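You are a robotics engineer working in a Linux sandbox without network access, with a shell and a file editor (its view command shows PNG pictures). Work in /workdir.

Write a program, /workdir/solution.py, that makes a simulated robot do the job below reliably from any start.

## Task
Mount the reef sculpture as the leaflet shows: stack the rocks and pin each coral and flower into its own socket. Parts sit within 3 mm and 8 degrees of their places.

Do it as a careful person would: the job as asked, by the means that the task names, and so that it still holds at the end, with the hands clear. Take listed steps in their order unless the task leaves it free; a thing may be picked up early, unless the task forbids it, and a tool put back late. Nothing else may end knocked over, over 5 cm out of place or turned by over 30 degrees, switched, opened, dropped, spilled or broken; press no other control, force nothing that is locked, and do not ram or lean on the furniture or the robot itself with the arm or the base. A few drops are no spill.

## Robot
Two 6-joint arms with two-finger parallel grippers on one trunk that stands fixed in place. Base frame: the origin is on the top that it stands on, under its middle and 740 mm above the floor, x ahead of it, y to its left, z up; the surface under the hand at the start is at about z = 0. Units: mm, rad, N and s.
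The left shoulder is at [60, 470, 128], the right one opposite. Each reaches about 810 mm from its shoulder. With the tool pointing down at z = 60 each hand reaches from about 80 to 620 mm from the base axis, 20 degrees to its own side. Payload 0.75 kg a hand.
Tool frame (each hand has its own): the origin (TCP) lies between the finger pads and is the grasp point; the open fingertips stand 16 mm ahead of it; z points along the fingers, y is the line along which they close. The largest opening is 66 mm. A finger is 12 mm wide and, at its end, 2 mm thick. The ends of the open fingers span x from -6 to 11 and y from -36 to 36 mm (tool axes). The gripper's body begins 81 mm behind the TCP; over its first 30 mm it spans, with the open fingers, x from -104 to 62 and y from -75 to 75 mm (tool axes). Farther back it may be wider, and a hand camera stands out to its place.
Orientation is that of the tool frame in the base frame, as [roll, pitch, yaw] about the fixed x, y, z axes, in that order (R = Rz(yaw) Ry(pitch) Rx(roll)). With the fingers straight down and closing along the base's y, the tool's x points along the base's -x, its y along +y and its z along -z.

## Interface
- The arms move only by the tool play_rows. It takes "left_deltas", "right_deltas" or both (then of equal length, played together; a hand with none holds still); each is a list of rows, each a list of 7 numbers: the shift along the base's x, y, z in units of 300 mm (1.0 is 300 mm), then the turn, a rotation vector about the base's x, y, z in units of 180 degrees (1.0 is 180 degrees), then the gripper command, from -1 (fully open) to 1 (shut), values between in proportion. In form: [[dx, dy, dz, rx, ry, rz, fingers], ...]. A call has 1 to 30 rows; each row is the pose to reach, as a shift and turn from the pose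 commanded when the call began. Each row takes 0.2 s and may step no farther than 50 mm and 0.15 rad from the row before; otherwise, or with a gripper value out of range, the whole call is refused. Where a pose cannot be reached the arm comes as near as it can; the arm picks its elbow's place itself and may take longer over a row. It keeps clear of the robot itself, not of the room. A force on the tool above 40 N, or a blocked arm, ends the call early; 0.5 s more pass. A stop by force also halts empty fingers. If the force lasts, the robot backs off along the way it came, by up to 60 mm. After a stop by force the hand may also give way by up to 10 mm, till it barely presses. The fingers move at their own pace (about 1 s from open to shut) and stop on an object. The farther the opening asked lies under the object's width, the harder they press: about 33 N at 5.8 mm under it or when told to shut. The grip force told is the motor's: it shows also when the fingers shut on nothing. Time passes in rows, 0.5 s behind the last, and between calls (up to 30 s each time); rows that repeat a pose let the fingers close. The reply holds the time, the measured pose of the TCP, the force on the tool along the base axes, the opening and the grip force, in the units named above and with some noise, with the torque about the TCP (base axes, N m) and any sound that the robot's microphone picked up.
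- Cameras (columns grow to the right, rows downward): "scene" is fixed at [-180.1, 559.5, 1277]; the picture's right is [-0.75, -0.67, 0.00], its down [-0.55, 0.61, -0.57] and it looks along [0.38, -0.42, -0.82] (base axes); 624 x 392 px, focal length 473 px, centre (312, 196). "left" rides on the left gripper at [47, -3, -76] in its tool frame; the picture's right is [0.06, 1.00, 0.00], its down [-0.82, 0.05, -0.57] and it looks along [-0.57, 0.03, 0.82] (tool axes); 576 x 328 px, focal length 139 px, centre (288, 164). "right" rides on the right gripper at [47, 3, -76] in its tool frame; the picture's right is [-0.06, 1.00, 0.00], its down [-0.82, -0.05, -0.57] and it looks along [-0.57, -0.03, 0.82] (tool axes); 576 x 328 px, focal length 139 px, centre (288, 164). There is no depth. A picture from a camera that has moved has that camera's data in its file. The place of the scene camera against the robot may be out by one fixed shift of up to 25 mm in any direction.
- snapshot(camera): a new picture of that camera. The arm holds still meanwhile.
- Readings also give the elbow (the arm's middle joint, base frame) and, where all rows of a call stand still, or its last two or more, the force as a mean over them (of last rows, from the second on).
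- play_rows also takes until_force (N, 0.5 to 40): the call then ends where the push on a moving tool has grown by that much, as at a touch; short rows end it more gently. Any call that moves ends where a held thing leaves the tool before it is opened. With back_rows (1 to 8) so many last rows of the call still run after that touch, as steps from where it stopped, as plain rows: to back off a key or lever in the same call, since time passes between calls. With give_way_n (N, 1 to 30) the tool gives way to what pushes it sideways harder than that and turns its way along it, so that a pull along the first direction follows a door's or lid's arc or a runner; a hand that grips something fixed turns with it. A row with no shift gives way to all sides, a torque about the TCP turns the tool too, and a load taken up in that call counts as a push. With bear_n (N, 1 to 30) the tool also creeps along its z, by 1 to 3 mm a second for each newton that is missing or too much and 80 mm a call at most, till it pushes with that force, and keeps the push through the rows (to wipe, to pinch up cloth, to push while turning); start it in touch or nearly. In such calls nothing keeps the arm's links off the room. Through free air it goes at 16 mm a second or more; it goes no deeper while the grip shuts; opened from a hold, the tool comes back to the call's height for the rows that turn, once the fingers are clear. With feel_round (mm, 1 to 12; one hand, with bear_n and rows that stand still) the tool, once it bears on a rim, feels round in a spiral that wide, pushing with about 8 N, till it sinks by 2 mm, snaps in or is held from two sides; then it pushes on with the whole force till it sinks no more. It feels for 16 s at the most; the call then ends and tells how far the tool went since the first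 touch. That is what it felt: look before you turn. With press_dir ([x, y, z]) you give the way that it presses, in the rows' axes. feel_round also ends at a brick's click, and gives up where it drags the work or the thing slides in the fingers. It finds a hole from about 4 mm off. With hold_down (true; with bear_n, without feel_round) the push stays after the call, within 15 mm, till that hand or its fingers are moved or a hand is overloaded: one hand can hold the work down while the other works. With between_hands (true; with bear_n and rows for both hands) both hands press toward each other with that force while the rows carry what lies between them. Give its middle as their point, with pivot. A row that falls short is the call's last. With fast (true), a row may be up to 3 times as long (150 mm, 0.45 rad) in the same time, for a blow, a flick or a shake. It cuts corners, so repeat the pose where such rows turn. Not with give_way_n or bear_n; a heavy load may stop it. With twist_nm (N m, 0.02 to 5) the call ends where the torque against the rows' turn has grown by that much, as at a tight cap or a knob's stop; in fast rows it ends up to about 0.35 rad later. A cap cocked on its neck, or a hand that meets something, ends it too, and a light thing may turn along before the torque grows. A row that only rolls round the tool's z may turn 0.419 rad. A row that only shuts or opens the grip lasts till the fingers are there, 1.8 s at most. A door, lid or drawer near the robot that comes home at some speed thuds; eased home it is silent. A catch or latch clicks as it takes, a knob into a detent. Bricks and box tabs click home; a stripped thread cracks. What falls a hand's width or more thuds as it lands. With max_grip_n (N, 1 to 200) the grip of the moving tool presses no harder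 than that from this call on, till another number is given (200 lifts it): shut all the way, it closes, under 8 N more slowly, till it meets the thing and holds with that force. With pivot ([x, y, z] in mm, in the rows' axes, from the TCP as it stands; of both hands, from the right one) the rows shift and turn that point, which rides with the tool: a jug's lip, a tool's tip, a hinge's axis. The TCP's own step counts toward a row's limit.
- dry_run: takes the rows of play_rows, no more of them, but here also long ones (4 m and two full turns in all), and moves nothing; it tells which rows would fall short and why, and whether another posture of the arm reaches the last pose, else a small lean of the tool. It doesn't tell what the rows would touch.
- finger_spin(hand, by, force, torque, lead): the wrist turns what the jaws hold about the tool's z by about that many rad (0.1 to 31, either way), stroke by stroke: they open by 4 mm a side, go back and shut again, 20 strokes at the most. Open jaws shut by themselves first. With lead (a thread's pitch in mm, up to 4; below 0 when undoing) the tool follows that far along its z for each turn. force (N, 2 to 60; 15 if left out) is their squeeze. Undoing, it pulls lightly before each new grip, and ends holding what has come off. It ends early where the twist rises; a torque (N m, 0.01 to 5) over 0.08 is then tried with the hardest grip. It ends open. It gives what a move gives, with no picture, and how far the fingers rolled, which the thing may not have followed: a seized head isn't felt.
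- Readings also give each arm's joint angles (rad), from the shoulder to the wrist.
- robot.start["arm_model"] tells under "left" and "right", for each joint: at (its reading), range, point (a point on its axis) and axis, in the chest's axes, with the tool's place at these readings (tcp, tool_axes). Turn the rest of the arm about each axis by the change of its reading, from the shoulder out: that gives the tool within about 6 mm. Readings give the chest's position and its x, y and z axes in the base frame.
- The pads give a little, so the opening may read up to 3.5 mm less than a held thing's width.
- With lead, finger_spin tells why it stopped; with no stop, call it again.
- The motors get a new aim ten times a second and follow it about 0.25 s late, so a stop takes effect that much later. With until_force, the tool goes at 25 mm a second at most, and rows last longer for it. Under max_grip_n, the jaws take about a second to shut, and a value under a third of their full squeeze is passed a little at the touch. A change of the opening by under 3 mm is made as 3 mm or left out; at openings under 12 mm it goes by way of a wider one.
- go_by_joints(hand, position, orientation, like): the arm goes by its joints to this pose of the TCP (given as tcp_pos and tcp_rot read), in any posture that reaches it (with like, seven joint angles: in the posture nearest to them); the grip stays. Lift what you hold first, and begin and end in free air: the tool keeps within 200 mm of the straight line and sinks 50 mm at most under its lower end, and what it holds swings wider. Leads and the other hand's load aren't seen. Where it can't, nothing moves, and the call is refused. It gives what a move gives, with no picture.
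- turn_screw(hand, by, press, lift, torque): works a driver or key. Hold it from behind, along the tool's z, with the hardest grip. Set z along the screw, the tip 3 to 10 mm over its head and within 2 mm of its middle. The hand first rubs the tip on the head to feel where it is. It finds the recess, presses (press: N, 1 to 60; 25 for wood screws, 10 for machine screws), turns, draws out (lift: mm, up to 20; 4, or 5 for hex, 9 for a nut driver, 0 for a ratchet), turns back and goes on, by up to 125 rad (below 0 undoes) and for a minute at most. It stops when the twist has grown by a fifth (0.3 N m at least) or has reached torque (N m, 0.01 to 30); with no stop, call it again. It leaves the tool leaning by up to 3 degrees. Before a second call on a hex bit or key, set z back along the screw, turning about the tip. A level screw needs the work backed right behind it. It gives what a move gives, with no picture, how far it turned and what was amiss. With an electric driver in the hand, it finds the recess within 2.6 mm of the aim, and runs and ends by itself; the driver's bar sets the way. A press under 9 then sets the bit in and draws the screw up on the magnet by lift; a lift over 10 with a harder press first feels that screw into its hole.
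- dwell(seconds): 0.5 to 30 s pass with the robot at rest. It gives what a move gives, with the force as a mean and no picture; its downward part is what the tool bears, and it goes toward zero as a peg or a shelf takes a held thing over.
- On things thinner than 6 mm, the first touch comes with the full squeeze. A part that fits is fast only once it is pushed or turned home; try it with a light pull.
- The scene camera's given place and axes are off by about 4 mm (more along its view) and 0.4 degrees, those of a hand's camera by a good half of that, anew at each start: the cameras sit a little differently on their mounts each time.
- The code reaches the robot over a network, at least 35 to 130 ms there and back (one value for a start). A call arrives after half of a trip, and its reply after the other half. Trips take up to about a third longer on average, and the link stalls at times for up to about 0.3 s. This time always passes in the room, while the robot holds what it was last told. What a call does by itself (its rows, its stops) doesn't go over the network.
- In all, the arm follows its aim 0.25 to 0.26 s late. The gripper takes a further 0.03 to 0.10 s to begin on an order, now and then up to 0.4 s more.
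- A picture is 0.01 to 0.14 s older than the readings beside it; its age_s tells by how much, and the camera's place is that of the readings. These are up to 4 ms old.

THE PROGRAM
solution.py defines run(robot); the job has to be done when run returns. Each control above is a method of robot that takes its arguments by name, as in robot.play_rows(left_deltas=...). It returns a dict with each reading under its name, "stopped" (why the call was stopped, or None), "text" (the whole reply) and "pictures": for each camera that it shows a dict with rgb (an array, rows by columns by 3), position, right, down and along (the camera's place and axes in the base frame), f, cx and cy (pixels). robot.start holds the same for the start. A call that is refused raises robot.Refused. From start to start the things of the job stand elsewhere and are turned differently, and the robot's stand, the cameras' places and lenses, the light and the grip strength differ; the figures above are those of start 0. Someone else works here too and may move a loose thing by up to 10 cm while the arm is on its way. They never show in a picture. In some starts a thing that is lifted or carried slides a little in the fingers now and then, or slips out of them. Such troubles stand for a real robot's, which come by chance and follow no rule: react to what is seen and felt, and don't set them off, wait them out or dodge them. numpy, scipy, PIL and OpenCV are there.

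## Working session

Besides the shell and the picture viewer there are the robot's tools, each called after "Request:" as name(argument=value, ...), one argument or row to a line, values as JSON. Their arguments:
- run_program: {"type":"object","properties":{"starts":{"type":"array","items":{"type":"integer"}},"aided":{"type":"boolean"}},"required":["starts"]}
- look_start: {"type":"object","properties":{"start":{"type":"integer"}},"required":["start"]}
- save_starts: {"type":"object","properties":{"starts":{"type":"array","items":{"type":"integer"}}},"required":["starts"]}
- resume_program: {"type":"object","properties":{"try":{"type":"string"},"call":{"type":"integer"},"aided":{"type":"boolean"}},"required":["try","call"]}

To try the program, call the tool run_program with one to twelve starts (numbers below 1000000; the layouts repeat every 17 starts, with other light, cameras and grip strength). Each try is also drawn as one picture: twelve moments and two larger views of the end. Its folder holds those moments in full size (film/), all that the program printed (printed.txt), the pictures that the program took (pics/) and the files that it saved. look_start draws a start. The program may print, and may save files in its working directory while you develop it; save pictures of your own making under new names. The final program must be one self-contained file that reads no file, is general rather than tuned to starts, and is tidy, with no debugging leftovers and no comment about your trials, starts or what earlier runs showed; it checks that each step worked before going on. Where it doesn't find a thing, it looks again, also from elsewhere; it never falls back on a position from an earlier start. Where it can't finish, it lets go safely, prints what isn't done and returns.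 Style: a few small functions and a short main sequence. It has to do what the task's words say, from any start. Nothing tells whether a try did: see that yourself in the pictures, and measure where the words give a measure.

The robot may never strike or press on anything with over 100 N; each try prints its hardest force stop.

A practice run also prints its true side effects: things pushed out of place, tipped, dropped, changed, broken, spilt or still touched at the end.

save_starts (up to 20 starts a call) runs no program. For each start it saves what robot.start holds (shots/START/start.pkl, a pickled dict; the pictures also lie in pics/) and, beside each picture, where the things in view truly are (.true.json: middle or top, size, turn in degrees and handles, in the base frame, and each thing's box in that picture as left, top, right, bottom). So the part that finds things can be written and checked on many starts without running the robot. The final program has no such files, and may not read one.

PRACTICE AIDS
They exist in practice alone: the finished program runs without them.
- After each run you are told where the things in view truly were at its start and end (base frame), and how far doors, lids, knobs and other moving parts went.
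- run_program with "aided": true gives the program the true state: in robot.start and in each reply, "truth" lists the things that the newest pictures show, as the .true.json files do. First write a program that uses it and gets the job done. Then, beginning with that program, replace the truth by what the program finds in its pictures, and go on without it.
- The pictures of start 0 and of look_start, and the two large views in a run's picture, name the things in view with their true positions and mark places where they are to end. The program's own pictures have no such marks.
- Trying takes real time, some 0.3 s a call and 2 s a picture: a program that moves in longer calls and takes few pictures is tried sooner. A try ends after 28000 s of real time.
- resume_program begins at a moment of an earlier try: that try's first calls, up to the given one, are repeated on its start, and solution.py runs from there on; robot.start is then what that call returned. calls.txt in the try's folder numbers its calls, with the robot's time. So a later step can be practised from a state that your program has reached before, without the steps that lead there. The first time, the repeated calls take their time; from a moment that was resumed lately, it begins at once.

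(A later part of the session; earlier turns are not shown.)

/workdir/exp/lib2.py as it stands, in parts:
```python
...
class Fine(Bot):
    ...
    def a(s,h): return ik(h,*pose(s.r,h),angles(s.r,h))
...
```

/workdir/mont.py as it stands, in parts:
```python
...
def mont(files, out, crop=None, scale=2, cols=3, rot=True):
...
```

```bash
cd /workdir; ls -la . exp runs; cat exp/lib.py; cat exp/lib2.py; cat exp/e4.py
```

```text
.:
total 73448
drwxr-xr-x  8 agent agent     4096 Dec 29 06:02 .
drwxr-xr-x 22 root  root      4096 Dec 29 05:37 ..
-rw-r--r--  1 agent agent 74040842 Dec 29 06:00 D.pkl
-rw-r--r--  1 agent agent     1816 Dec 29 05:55 dev.py
drwxr-xr-x  2 agent agent     4096 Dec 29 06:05 exp
-rw-r--r--  1 agent agent      671 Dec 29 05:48 mont.py
drwxr-xr-x  2 agent agent     4096 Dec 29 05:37 pics
-rw-r--r--  1 agent agent  1085892 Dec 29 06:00 ref.npy
drwxr-xr-x  7 agent agent     4096 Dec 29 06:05 runs
drwxr-xr-x 19 agent agent     4096 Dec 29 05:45 shots
-rw-r--r--  1 agent agent     7489 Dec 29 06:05 solution.py
drwxr-xr-x  3 agent agent     4096 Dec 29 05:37 start0
-rw-r--r--  1 agent agent     1503 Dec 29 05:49 t1.py
-rw-r--r--  1 agent agent     4419 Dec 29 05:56 t2.py
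-rw-r--r--  1 agent agent     1810 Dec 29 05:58 t3.py
-rw-r--r--  1 agent agent     3413 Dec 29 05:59 t4.py
-rw-r--r--  1 agent agent     1196 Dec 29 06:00 t5.py
-rw-r--r--  1 agent agent     1024 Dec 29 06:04 t6.py
drwxr-xr-x  2 agent agent     4096 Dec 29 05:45 v

exp:
total 32
drwxr-xr-x 2 agent agent 4096 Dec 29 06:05 .
drwxr-xr-x 8 agent agent 4096 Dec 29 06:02 ..
-rw-r--r-- 1 agent agent 1151 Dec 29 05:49 e2.py
-rw-r--r-- 1 agent agent 1280 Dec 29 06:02 e3.py
-rw-r--r-- 1 agent agent 1484 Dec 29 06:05 e4.py
-rw-r--r-- 1 agent agent 4164 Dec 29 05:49 lib.py
-rw-r--r-- 1 agent agent 1841 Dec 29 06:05 lib2.py

runs:
total 28
drwxr-xr-x 7 agent agent 4096 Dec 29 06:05 .
drwxr-xr-x 8 agent agent 4096 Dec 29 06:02 ..
drwxr-xr-x 4 agent agent 4096 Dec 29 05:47 002_start0
drwxr-xr-x 4 agent agent 4096 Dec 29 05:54 003_start0
drwxr-xr-x 4 agent agent 4096 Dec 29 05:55 003_start3
drwxr-xr-x 4 agent agent 4096 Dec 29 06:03 004_start3
drwxr-xr-x 4 agent agent 4096 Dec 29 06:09 005_start3
import numpy as np, time, pickle
from scipy.spatial.transform import Rotation as Rot
np.set_printoptions(precision=2,suppress=True,linewidth=170)
def rz(a): c,s=np.cos(a),np.sin(a); return np.array([[c,-s,0],[s,c,0],[0,0,1]])
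def ry(a): c,s=np.cos(a),np.sin(a); return np.array([[c,0,s],[0,1,0],[-s,0,c]])
def rx(a): c,s=np.cos(a),np.sin(a); return np.array([[1,0,0],[0,c,-s],[0,s,c]])
def rotvec(R): return Rot.from_matrix(R).as_rotvec()
def expm(w): return Rot.from_rotvec(w).as_matrix()
L1,L2,L3,BEND=305.9,300.0,199.7,0.1957
LO=np.array([-3.05,-1.81,0.04,-3.05,-1.83,-3.05]);HI=np.array([3.05,1.22,3.10,3.05,2.19,3.05])
SH={'left':np.array([60,470,128.]),'right':np.array([60,-470,128.])}
SG={'left':np.array([-1,1,1,-1,1,-1.]),'right':np.ones(6)}
def fk(h,a):
    R1=rz(a[0]);e=SH[h]+R1@ry(a[1]+BEND)@[0,0,L1]
    R3=R1@ry(a[1]+a[2]);w=e+R3[:,2]*L2
    R=R3@rz(a[3])@ry(a[4])@rz(a[5])
    return w+R[:,2]*L3,R
def ik(h,p,R,near=None):
    w=p-R[:,2]*L3-SH[h];r=np.hypot(w[0],w[1]);d=np.linalg.norm(w)
    if d>L1+L2-1: return None
    a0=np.arctan2(w[1],w[0]);g=np.arctan2(r,w[2])
    up=g-np.arccos((L1*L1+d*d-L2*L2)/(2*L1*d));fo=g+np.arccos((L2*L2+d*d-L1*L1)/(2*L2*d))
    M=(rz(a0)@ry(fo)).T@R;out=[]
    for s in (1,-1):
        a4=s*np.arccos(np.clip(M[2,2],-1,1));a3=np.arctan2(s*M[1,2],s*M[0,2]);a5=np.arctan2(s*M[2,1],-s*M[2,0])
        a=np.array([a0,up-BEND,fo-up+BEND,a3,a4,a5])
        if (a>LO).all() and (a<HI).all(): out.append(a)
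    if not out: return None
    n=np.zeros(6) if near is None else near
    return min(out,key=lambda a:np.abs(a-n)[3]+0.3*np.abs(a-n)[5])
def tool(yaw,pitch): return rz(np.radians(yaw))@ry(np.pi-np.radians(pitch))
def radial(h,p): return np.degrees(np.arctan2(p[1]-SH[h][1],p[0]-SH[h][0]))
def angles(r,h): return np.delete(r[h+'_joint angles'],2)*SG[h]
def pose(r,h): return np.array(r[h+'_tcp_pos']),Rot.from_euler('xyz',r[h+'_tcp_rot']).as_matrix()
class Bot:
    def __init__(s,robot):
        s.robot=robot;s.r=robot.start;s.log=[('start',robot.start)]
        s.cmd={h:pose(s.r,h) for h in SH};s.g={h:-1 for h in SH}
    def play(s,h,poses,hold=1,g=None,say=False,**kw):
        if g is not None: s.g[h]=g
        poses=list(poses)+[poses[-1]]*hold
        while poses:
            p0,R0=s.cmd[h];ch,poses=poses[:30],poses[30:]
            rows=[[*((p-p0)/300),*(rotvec(R@R0.T)/np.pi),s.g[h]] for p,R in ch]
            s.r=r=s.robot.play_rows(**{h+'_deltas':[[float(v) for v in x] for x in rows]},**kw)
            s.cmd[h]=ch[-1]
            s.log.append(('move',h,ch[-1],r,kw))
            if r['stopped']:
                s.cmd[h]=pose(r,h);print('STOP',r['stopped']);break
        if say: s.say(h)
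        return s.r
    def say(s,h,tag=''):
        r=s.r;p,R=pose(r,h)
        print(tag,h,'t',r['time'],'p',p,'err',p-s.cmd[h][0],np.degrees(rotvec(R@s.cmd[h][1].T)),'F',r.get(h+'_mean force',r[h+'_ft_force']),'w',r[h+'_gripper_width'],r[h+'_grip_force'],
              *[l for l in r['text'].split('\n') if not l.startswith(('left','right','chest','time'))])
    def line(s,h,p,R=None,step=30,**kw):
        p0,R0=s.cmd[h];R=R0 if R is None else R;p=np.array(p,float);w=rotvec(R@R0.T)
        n=int(max(1,np.ceil(np.linalg.norm(p-p0)/step),np.ceil(np.linalg.norm(w)/0.13)))
        return s.play(h,[(p0+(p-p0)*k/n,expm(w*k/n)@R0) for k in range(1,n+1)],**kw)
    def by(s,h,d,**kw): return s.line(h,s.cmd[h][0]+d,**kw)
    def joint(s,h,p,R,**kw):
        a=angles(s.r,h);a0=ik(h,*s.cmd[h],a);a0=a if a0 is None else a0
        a1=ik(h,np.array(p,float),R,a0*0.5)
        if a1 is None: print('no ik',p);return None
        n=1
        while True:
            P=[s.cmd[h]]+[fk(h,a0+(a1-a0)*k/n) for k in range(1,n+1)]
            if np.abs(a1-a0).max()/n<0.25 and all(np.linalg.norm(x[0]-y[0])<45 and np.linalg.norm(rotvec(x[1]@y[1].T))<0.14 for x,y in zip(P,P[1:])): break
            n+=1
        return s.play(h,P[1:],**kw)
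    def grip(s,h,width,**kw):
        return s.play(h,[s.cmd[h]],g=float(np.clip(1-width/33,-1,1)),**kw)
    def snap(s,c):
        r=s.robot.snapshot(camera=c);s.log.append(('snap',c,r,s.r));return r['pictures'][c]
    def save(s): pickle.dump(s.log,open('log.pkl','wb'))
CAL3={'right':(np.radians([0.62,0.54,-0.04,-2.1,-0.92,-2.45]),np.array([-5.04,0.56,1.89])),
      'left':(np.radians([-1.18,0.02,0.02,3.99,-0.85,6.15]),np.array([-3.9,-4.27,1.03]))}
HALF=np.array([5,10,9.5,0,2,0])/1000
class Fine(Bot):
    def __init__(s,robot,cal):
        super().__init__(robot);s.cal=cal;s.op={h:np.zeros(3) for h in SH};s.oR={h:np.eye(3) for h in SH};s.dir={h:np.zeros(6) for h in SH}
    def a(s,h): return ik(h,*pose(s.r,h),angles(s.r,h))
    def true(s,h):
        p,R=fk(h,s.a(h)+s.cal[h][0]);return p+s.cal[h][1],R
    def goal(s,h,p,R): return ik(h,p-s.cal[h][1],R,s.a(h))-s.cal[h][0]
    def order(s,h,a):
        p,R=fk(h,a);return p+s.op[h],s.oR[h]@R
    def go(s,h,p,R,**kw): return s.joint(h,*s.order(h,s.goal(h,np.array(p,float),R)),**kw)
    def creep(s,h,p,R,step=4,learn=True,tag='',hold=1,**kw):
        p=np.array(p,float);a0=s.a(h);a1=s.goal(h,p,R);d=a1-a0
        s.dir[h]=dr=np.where(abs(d)>0.0007,np.sign(d),0)
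        p0,R0=s.true(h);n=int(np.ceil(np.linalg.norm(p-p0)/step))
        s.play(h,[s.order(h,s.goal(h,p0+(p-p0)*k/n,R)+dr*HALF) for k in range(0 if n>1 else 1,n+1)],hold=hold,**kw)
        q,Q=s.true(h);e=q-p;w=rotvec(Q@R.T)
        if learn: s.op[h]-=0.6*e;s.oR[h]=expm(-0.6*w)@s.oR[h]
        er=rz(np.radians(radial(h,p)))
        print(tag,'creep',s.r['time'],p,'e',er.T@e,np.degrees(er.T@w),'dir',dr[:3],'F',er.T@s.r.get(h+'_mean force',s.r[h+'_ft_force']),s.r[h+'_gripper_width'],s.r[h+'_grip_force'],*[l for l in s.r['text'].split('\n') if not l.startswith(('left','right','chest','time'))])
        return e,w
    def settle(s,h,p,R,tol=0.6,n=5,**kw):
        for k in range(n):
            e,w=s.creep(h,p,R,**kw)
            if np.linalg.norm(e)<tol and np.linalg.norm(w)<0.008: break
SOCK=np.array([[111*np.sin(k*np.pi/5)*89.5/111,111*np.cos(k*np.pi/5)] for k in range(10)])
def run(robot):
    import sys;sys.stdout=open("out.txt","w",buffering=1)
    b=Fine(robot,CAL3)
    b.line('left',[300,470,230],tool(0,0))
    h='right';PAD=np.array([0.5,0,7])
    for name,xy,H,k,off in [('dahlia',(395,-240),38,3,0),('sponge',(395,-165),50,4,1.0),('lettuce',(320,-315),39,5,2.0),('lily',(320,-165),38,6,0)]:
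        print('=====',name)
        gh=(22+H)/2
        c=np.array([*xy,7+gh]);R=tool(radial(h,c),35)
        b.go(h,c-R@PAD+[0,0,70],R,g=-0.5);b.go(h,c-R@PAD-R[:,2]*30,R);b.snap(h)
        b.creep(h,c-R@PAD-R[:,2]*15,R);b.settle(h,c-R@PAD,R);b.snap(h)
        b.grip(h,0,say=True);b.snap(h)
        p,Q=b.true(h);tip=Q.T@(np.array([*xy,7])-p);tip[1]=0;ax=Q.T@[0,0,1];print('tip',tip,ax)
        for dz in (4,8,14,24): b.creep(h,p+[0,0,dz],Q,learn=False,tag='lift')
        b.snap(h);b.by(h,[0,0,70])
        t=np.array([*(SOCK[k]+[350,60]),43]);R=tool(radial(h,t),0)@tool(0,0).T@rz(-np.radians(radial(h,c)))@Q
        t=t+rz(np.radians(radial(h,t)))@[0,off,0]
        b.go(h,t-R@tip+[0,0,45],R);b.snap(h)
        b.creep(h,t-R@tip+[0,0,20],R);b.creep(h,t-R@tip+[0,0,10],R);b.settle(h,t-R@tip+[0,0,4],R);b.snap(h)
        for dz in (0,-4,-8,-13,-19):
            b.creep(h,t-R@tip+[0,0,dz],R,learn=False,tag='in');b.snap(h)
        b.creep(h,*b.true(h),learn=False) if 0 else None
        b.play(h,[b.order(h,b.a(h))]);b.grip(h,45,say=True);b.snap(h)
        p,R=b.true(h);b.creep(h,p-R[:,2]*25,R,learn=False,step=8);b.snap(h);b.by(h,[0,0,60])
    b.save()
```

```bash
cd /workdir; cat dev.py mont.py; cat v/truth.txt | head -80; ls runs/005_start3/pics | head -50
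```

```text
import sys; sys.path.insert(0,'exp')
from lib import *
import cv2
def cam(pic): return np.array(pic['position'],float), np.stack([pic['right'],pic['down'],pic['along']],1)
def proj(pic,P,c=None):
    p,R=c or cam(pic);X=(np.asarray(P,float)-p)@R
    return X[...,:2]/np.maximum(X[...,2:],1e-3)*pic['f']+[pic['cx']-.5,pic['cy']-.5]
def topdown(pic,x0,y0,z,half,res=1.0,c=None):
    g=np.arange(-half,half+res/2,res)
    X,Y=np.meshgrid(x0-g,y0-g,indexing='ij')
    uv=proj(pic,np.stack([X,Y,X*0+z],-1),c).astype(np.float32)
    return cv2.remap(pic['rgb'],uv[...,0],uv[...,1],cv2.INTER_CUBIC)
def grid(ims,cols,out,scale=1):
    h=max(i.shape[0] for i in ims);w=max(i.shape[1] for i in ims)
    W=np.zeros((h*((len(ims)+cols-1)//cols),w*cols,3),np.uint8)
    for k,i in enumerate(ims): W[h*(k//cols):h*(k//cols)+i.shape[0],w*(k%cols):w*(k%cols)+i.shape[1]]=i
    if scale!=1: W=cv2.resize(W,None,fx=scale,fy=scale,interpolation=cv2.INTER_CUBIC)
    cv2.imwrite(out,W[...,::-1])
def snaps(run):
    return [(e[1],e[2]['pictures'][e[1]],e[3],e[2].get('truth')) for e in pickle.load(open(f'runs/{run}/log.pkl','rb')) if e[0]=='snap']
def ringmap(T,res):
    T=T.astype(np.float32)+1
    L=np.log(T.mean(2));C=np.log(T[...,0]/T[...,2])
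    k=int(21/res)|1
    med=lambda X,s:(cv2.medianBlur(np.clip(X*s+(128-np.median(X[T.sum(2)>3])*s),0,255).astype(np.uint8),k).astype(np.float32)-(128-np.median(X[T.sum(2)>3])*s))/s
    F=np.minimum(np.abs(L-med(L,60)),0.5)+1.5*np.clip(C-med(C,100),0,0.4)
    n=int(11/res);g=np.arange(-n,n+1)*res;r=np.hypot(*np.meshgrid(g,g))
    a=(r<5.5).astype(np.float32);b=((r>7.5)&(r<10.5)).astype(np.float32)
    S=cv2.filter2D(F,-1,a/a.sum())-1.5*cv2.filter2D(F,-1,b/b.sum())
    return S,F
def peaks(S,thr,k=9):
    m=(S==cv2.dilate(S,np.ones((k,k))))&(S>thr)
    return np.argwhere(m),S[m]
import sys, glob
from PIL import Image, ImageDraw
def mont(files, out, crop=None, scale=2, cols=3, rot=True):
    ims=[]
    for f in files:
        im=Image.open(f).convert('RGB')
        if crop and 'scene' not in f: im=im.crop(crop)
        if rot and 'scene' not in f: im=im.rotate(180)
        im=im.resize((int(im.width*scale),int(im.height*scale)),Image.LANCZOS)
        ImageDraw.Draw(im).text((3,3),f.split('/')[-1],fill=(255,255,0))
        ims.append(im)
    w=max(i.width for i in ims); h=max(i.height for i in ims)
    W=Image.new('RGB',(w*cols,h*((len(ims)+cols-1)//cols)))
    for k,i in enumerate(ims): W.paste(i,(w*(k%cols),h*(k//cols)))
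    W.save(out)
== start 0 16
   middle rock            [445.0, 250.0, 46.0] [156.0, 124.0, 51.0] -84.0 0 [20.0, 71.0] 
   peak rock              [245.0, 185.0, 39.0] [54.0, 54.0, 37.0] -90.0 0 [20.0, 57.0] 
   pinned branch coral    [325.0, 260.0, 27.0] [34.0, 34.0, 41.0] -43.0 0 [7.0, 48.0] 
   pinned branch coral    [427.0, 451.0, 20.0] [34.0, 34.0, 41.0] -103.0 180 [0.0, 41.0] 
   pinned branch coral    [661.0, -406.0, 20.0] [34.0, 34.0, 41.0] 110.0 0 [0.0, 41.0] 
   pinned dahlia          [316.0, 485.0, 16.0] [34.0, 34.0, 38.0] 0.0 90 [-4.0, 37.0] 
   pinned dahlia          [584.0, -311.0, 19.0] [34.0, 34.0, 38.0] 13.0 0 [0.0, 38.0] 
   pinned lettuce coral   [159.0, 337.0, 20.0] [34.0, 34.0, 39.0] 156.0 0 [0.0, 39.0] 
   pinned lettuce coral   [220.0, -475.0, 20.0] [34.0, 34.0, 39.0] 76.0 0 [0.0, 39.0] 
   pinned lettuce coral   [470.0, -415.0, 27.0] [34.0, 34.0, 39.0] -58.0 0 [7.0, 46.0] 
   pinned rose            [185.0, -333.0, 17.0] [34.0, 34.0, 34.0] 77.0 0 [0.0, 34.0] 
   pinned rose            [245.0, -415.0, 24.0] [34.0, 34.0, 34.0] -121.0 0 [7.0, 41.0] 
   pinned rose            [320.0, -340.0, 24.0] [34.0, 34.0, 34.0] -27.0 0 [7.0, 41.0] 
   pinned tube sponge     [245.0, 335.0, 32.0] [34.0, 34.0, 50.0] 51.0 0 [7.0, 57.0] 
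   pinned tube sponge     [395.0, -265.0, 32.0] [34.0, 34.0, 50.0] 67.0 0 [7.0, 57.0] 
   reef base              [350.0, -40.0, 27.0] [272.0, 226.0, 54.0] -90.0 0 [0.0, 54.0] 
== start 1 16
   middle rock            [445.0, 250.0, 46.0] [156.0, 124.0, 51.0] -84.0 0 [20.0, 71.0] 
   peak rock              [245.0, 185.0, 39.0] [54.0, 54.0, 37.0] -90.0 0 [20.0, 57.0] 
   pinned branch coral    [316.0, -509.0, 20.0] [34.0, 34.0, 41.0] -176.0 0 [0.0, 41.0] 
   pinned branch coral    [673.0, 212.0, 20.0] [34.0, 34.0, 41.0] 112.0 0 [0.0, 41.0] 
   pinned dahlia          [415.0, 390.0, 19.0] [34.0, 34.0, 38.0] -166.0 0 [0.0, 38.0] 
   pinned dahlia          [470.0, -340.0, 26.0] [34.0, 34.0, 38.0] -105.0 0 [7.0, 45.0] 
   pinned dahlia          [488.0, -549.0, 19.0] [34.0, 34.0, 38.0] -77.0 0 [0.0, 38.0] 
   pinned lettuce coral   [122.0, -350.0, 20.0] [34.0, 34.0, 39.0] 167.0 0 [0.0, 39.0] 
   pinned lettuce coral   [245.0, 260.0, 27.0] [34.0, 34.0, 39.0] 98.0 0 [7.0, 46.0] 
   pinned lettuce coral   [248.0, -473.0, 20.0] [34.0, 34.0, 39.0] -75.0 0 [0.0, 39.0] 
   pinned rose            [245.0, -415.0, 24.0] [34.0, 34.0, 34.0] -121.0 0 [7.0, 41.0] 
   pinned rose            [245.0, -340.0, 24.0] [34.0, 34.0, 34.0] -168.0 0 [7.0, 41.0] 
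   pinned rose            [320.0, -340.0, 24.0] [34.0, 34.0, 34.0] -27.0 0 [7.0, 41.0] 
   pinned tube sponge     [245.0, -265.0, 32.0] [34.0, 34.0, 50.0] 145.0 0 [7.0, 57.0] 
   pinned tube sponge     [609.0, -448.0, 25.0] [34.0, 34.0, 50.0] 142.0 0 [0.0, 50.0] 
   reef base              [350.0, -40.0, 27.0] [272.0, 226.0, 54.0] -90.0 0 [0.0, 54.0] 
== start 2 16
   middle rock            [445.0, 250.0, 46.0] [156.0, 124.0, 51.0] -84.0 0 [20.0, 71.0] 
   peak rock              [245.0, 185.0, 39.0] [54.0, 54.0, 37.0] -90.0 0 [20.0, 57.0] 
   pinned branch coral    [305.0, 472.0, 20.0] [34.0, 34.0, 41.0] -121.0 0 [0.0, 41.0] 
   pinned branch coral    [328.0, -515.0, 20.0] [34.0, 34.0, 41.0] 94.0 0 [0.0, 41.0] 
   pinned branch coral    [398.0, 400.0, 10.0] [34.0, 34.0, 41.0] 171.0 66 [-19.0, 40.0] 
   pinned dahlia          [215.0, 436.0, 19.0] [34.0, 34.0, 38.0] 109.0 0 [0.0, 38.0] 
   pinned dahlia          [395.0, -340.0, 26.0] [34.0, 34.0, 38.0] 114.0 0 [7.0, 45.0] 
   pinned lettuce coral   [201.0, -512.0, 20.0] [34.0, 34.0, 39.0] 136.0 0 [0.0, 39.0] 
   pinned lettuce coral   [245.0, 260.0, 27.0] [34.0, 34.0, 39.0] 98.0 0 [7.0, 46.0] 
   pinned lettuce coral   [470.0, -415.0, 27.0] [34.0, 34.0, 39.0] -58.0 0 [7.0, 46.0] 
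   pinned rose            [264.0, -552.0, 17.0] [34.0, 34.0, 34.0] 178.0 0 [0.0, 34.0] 
   pinned rose            [440.0, -548.0, 17.0] [34.0, 34.0, 34.0] -142.0 0 [0.0, 34.0] 
   pinned rose            [536.0, -542.0, 17.0] [34.0, 34.0, 34.0] -75.0 0 [0.0, 34.0] 
   pinned tube sponge     [157.0, 372.0, 25.0] [34.0, 34.0, 50.0] -156.0 0 [0.0, 50.0] 
   pinned tube sponge     [585.0, -369.0, 25.0] [34.0, 34.0, 50.0] 126.0 0 [0.0, 50.0] 
   reef base              [350.0, -40.0, 27.0] [272.0, 226.0, 54.0] -90.0 0 [0.0, 54.0] 
== start 3 16
   middle rock            [445.0, 350.0, 46.0] [156.0, 124.0, 51.0] -84.0 0 [20.0, 71.0] 
   peak rock              [245.0, 285.0, 39.0] [54.0, 54.0, 37.0] -90.0 0 [20.0, 57.0] 
   pinned branch coral    [302.0, 587.0, 20.0] [34.0, 34.0, 41.0] -41.0 0 [0.0, 41.0] 
   pinned branch coral    [372.0, 493.0, 20.0] [34.0, 34.0, 41.0] -8.0 0 [0.0, 41.0] 
   pinned branch coral    [478.0, -443.0, 20.0] [34.0, 34.0, 41.0] 107.0 0 [0.0, 41.0] 
   pinned dahlia          [325.0, 285.0, 26.0] [34.0, 34.0, 38.0] 4.0 0 [7.0, 45.0] 
   pinned dahlia          [395.0, -240.0, 26.0] [34.0, 34.0, 38.0] 114.0 0 [7.0, 45.0] 
   pinned lettuce coral   [245.0, 360.0, 27.0] [34.0, 34.0, 39.0] 98.0 0 [7.0, 46.0] 
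   pinned lettuce coral   [320.0, -315.0, 27.0] [34.0, 34.0, 39.0] 20.0 0 [7.0, 46.0] 
   pinned lettuce coral   [490.0, -373.0, 20.0] [34.0, 34.0, 39.0] -129.0 0 [0.0, 39.0] 
   pinned rose            [70.0, -265.0, 17.0] [34.0, 34.0, 34.0] 145.0 0 [0.0, 34.0] 
   pinned rose            [189.0, -247.0, 17.0] [34.0, 34.0, 34.0] -55.0 0 [0.0, 34.0] 
   pinned rose            [529.0, -194.0, 17.0] [34.0, 34.0, 34.0] 97.0 0 [0.0, 34.0] 
   pinned tube sponge     [245.0, 435.0, 32.0] [34.0, 34.0, 50.0] 51.0 0 [7.0, 57.0] 
   pinned tube sponge     [395.0, -165.0, 32.0] [34.0, 34.0, 50.0] 67.0 0 [7.0, 57.0] 
   reef base              [350.0, 60.0, 27.0] [272.0, 226.0, 54.0] -90.0 0 [0.0, 54.0] 
== start 4 16
   middle rock            [445.0, 350.0, 46.0] [156.0, 124.0, 51.0] -84.0 0 [20.0, 71.0] 
   peak rock              [245.0, 285.0, 39.0] [54.0, 54.0, 37.0] -90.0 0 [20.0, 57.0] 
   pinned branch coral    [485.0, 506.0, 20.0] [34.0, 34.0, 41.0] -7.0 0 [0.0, 41.0] 
   pinned branch coral    [502.0, 181.0, 20.0] [34.0, 34.0, 41.0] 143.0 0 [0.0, 41.0] 
   pinned branch coral    [504.0, -77.0, 20.0] [34.0, 34.0, 41.0] -89.0 0 [0.0, 41.0] 
   pinned dahlia          [297.0, 546.0, 19.0] [34.0, 34.0, 38.0] 63.0 0 [0.0, 38.0] 
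   pinned dahlia          [406.0, -453.0, 19.0] [34.0, 34.0, 38.0] -152.0 0 [0.0, 38.0] 
   pinned lettuce coral   [245.0, 360.0, 27.0] [34.0, 34.0, 39.0] 98.0 0 [7.0, 46.0] 
   pinned lettuce coral   [320.0, -315.0, 27.0] [34.0, 34.0, 39.0] 20.0 0 [7.0, 46.0] 
   pinned lettuce coral   [641.0, -427.0, 20.0] [34.0, 34.0, 39.0] -154.0 0 [0.0, 39.0] 
   pinned rose            [91.0, -340.0, 17.0] [34.0, 34.0, 34.0] 165.0 0 [0.0, 34.0] 
000_left.json
000_left.png
000_right.json
000_right.png
000_scene.json
000_scene.png
005_right.json
005_right.png
013_right.json
013_right.png
016_right.json
016_right.png
022_right.json
022_right.png
025_right.json
025_right.png
035_right.json
035_right.png
037_right.json
037_right.png
039_right.json
039_right.png
042_right.json
042_right.png
044_right.json
044_right.png
046_right.json
046_right.png
050_right.json
050_right.png
052_right.json
052_right.png
057_right.json
057_right.png
065_right.json
065_right.png
068_right.json
068_right.png
074_right.json
074_right.png
077_right.json
077_right.png
082_right.json
082_right.png
084_right.json
084_right.png
087_right.json
087_right.png
089_right.json
089_right.png
```

View /workdir/start0/pics/000_scene.png

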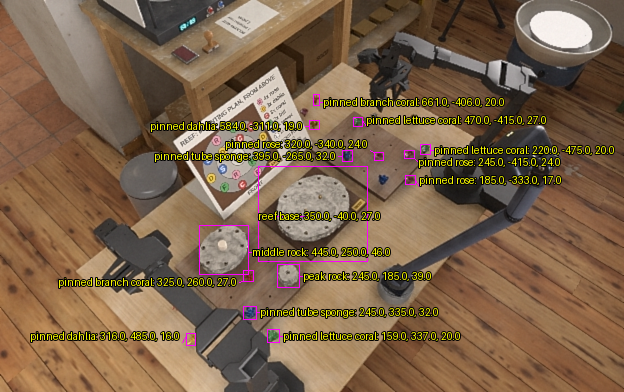

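```bash
cd /workdir; python -c "
from mont import *
f=sorted(glob.glob('runs/005_start3/pics/0*_right.png'))[1:14]
mont(f[:12],'v/a.png',crop=(188,20,388,220),scale=2,cols=4)
"; cat runs/005_start3/printed.txt | tail -5; ls runs/005_start3 runs/005_start3/film
```

```text
runs/005_start3:
calls.txt
film
film.png
log.pkl
out.txt
pics
printed.txt
solution.py

runs/005_start3/film:
00_0s.png
01_17s.png
02_28s.png
03_46s.png
04_65s.png
05_76s.png
06_95s.png
07_107s.png
08_126s.png
09_148s.png
10_165s.png
11_183s.png
```

View /workdir/v/a.png

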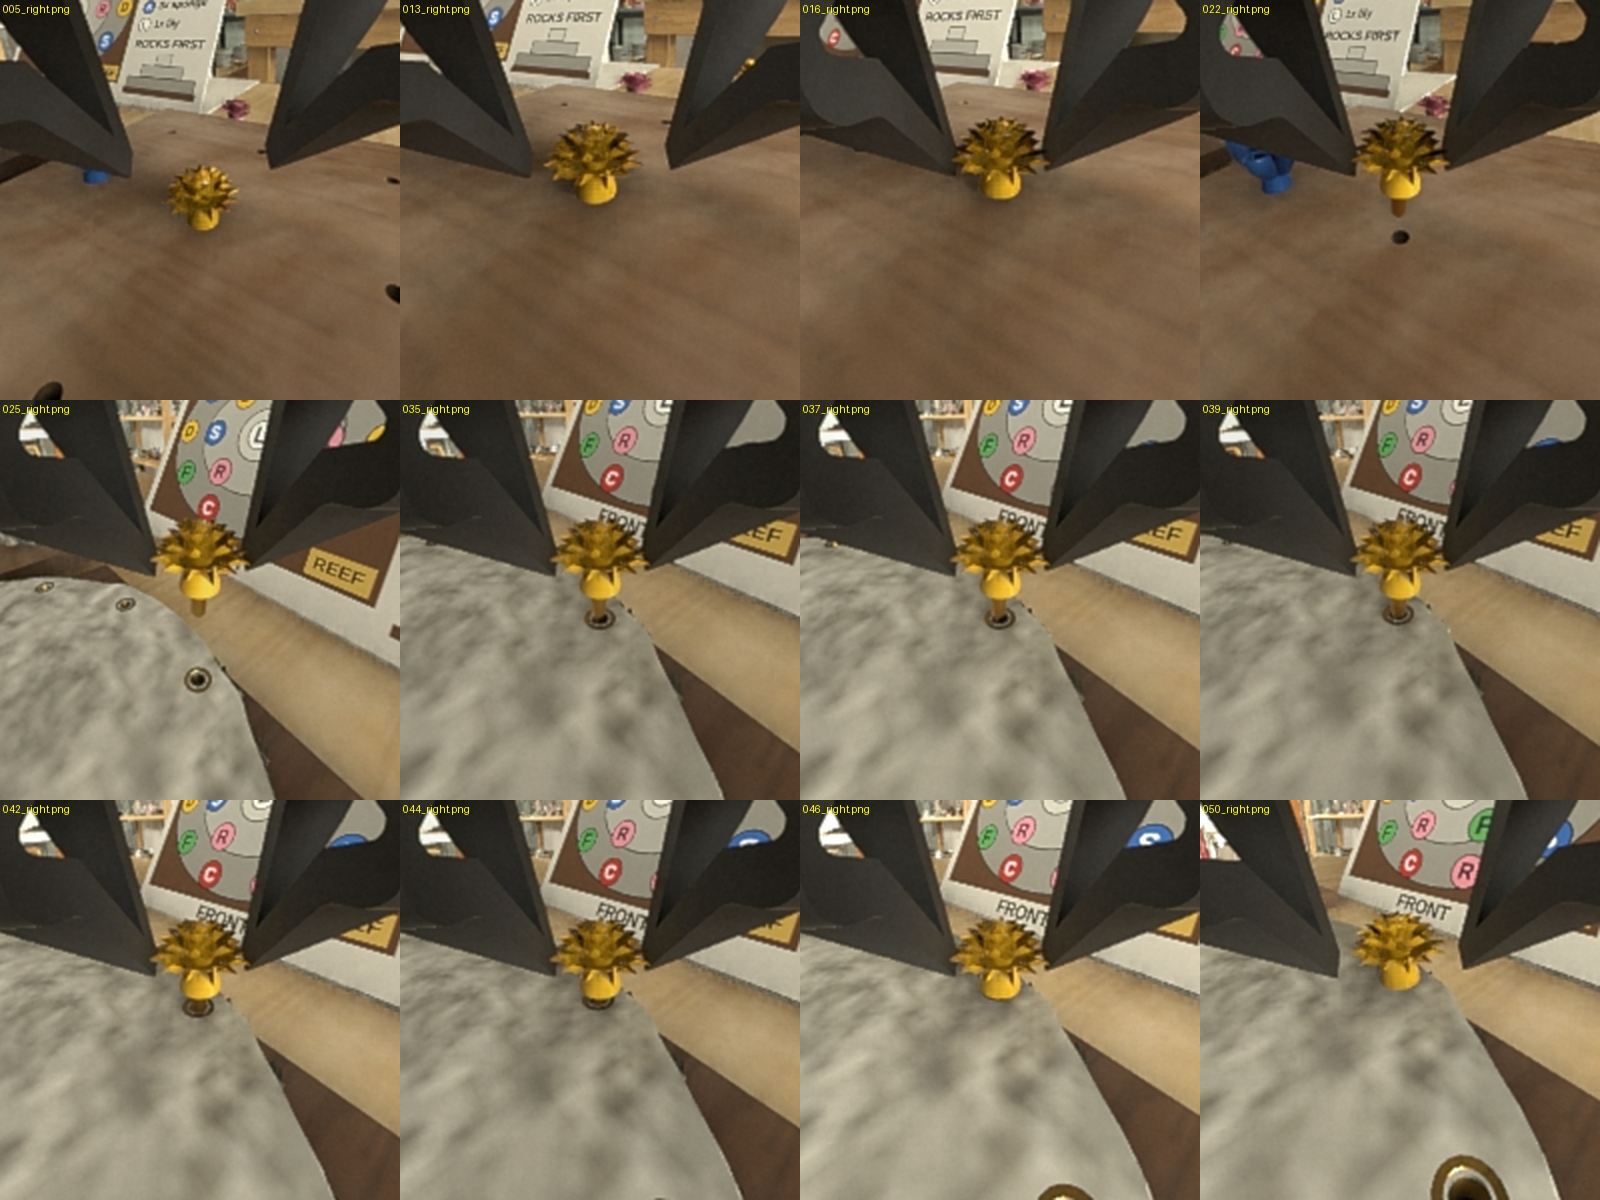

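```bash
cd /workdir; python -c "
from mont import *
f=sorted(glob.glob('runs/005_start3/pics/*_right.png'))[1:]
print(len(f))
g=[]
for k in range(4):
    g+=[f[13*k+i] for i in (0,1,3,5,11)]
mont(g,'v/a.png',crop=(238,70,338,190),scale=3,cols=5)
"
```

```text
52
```

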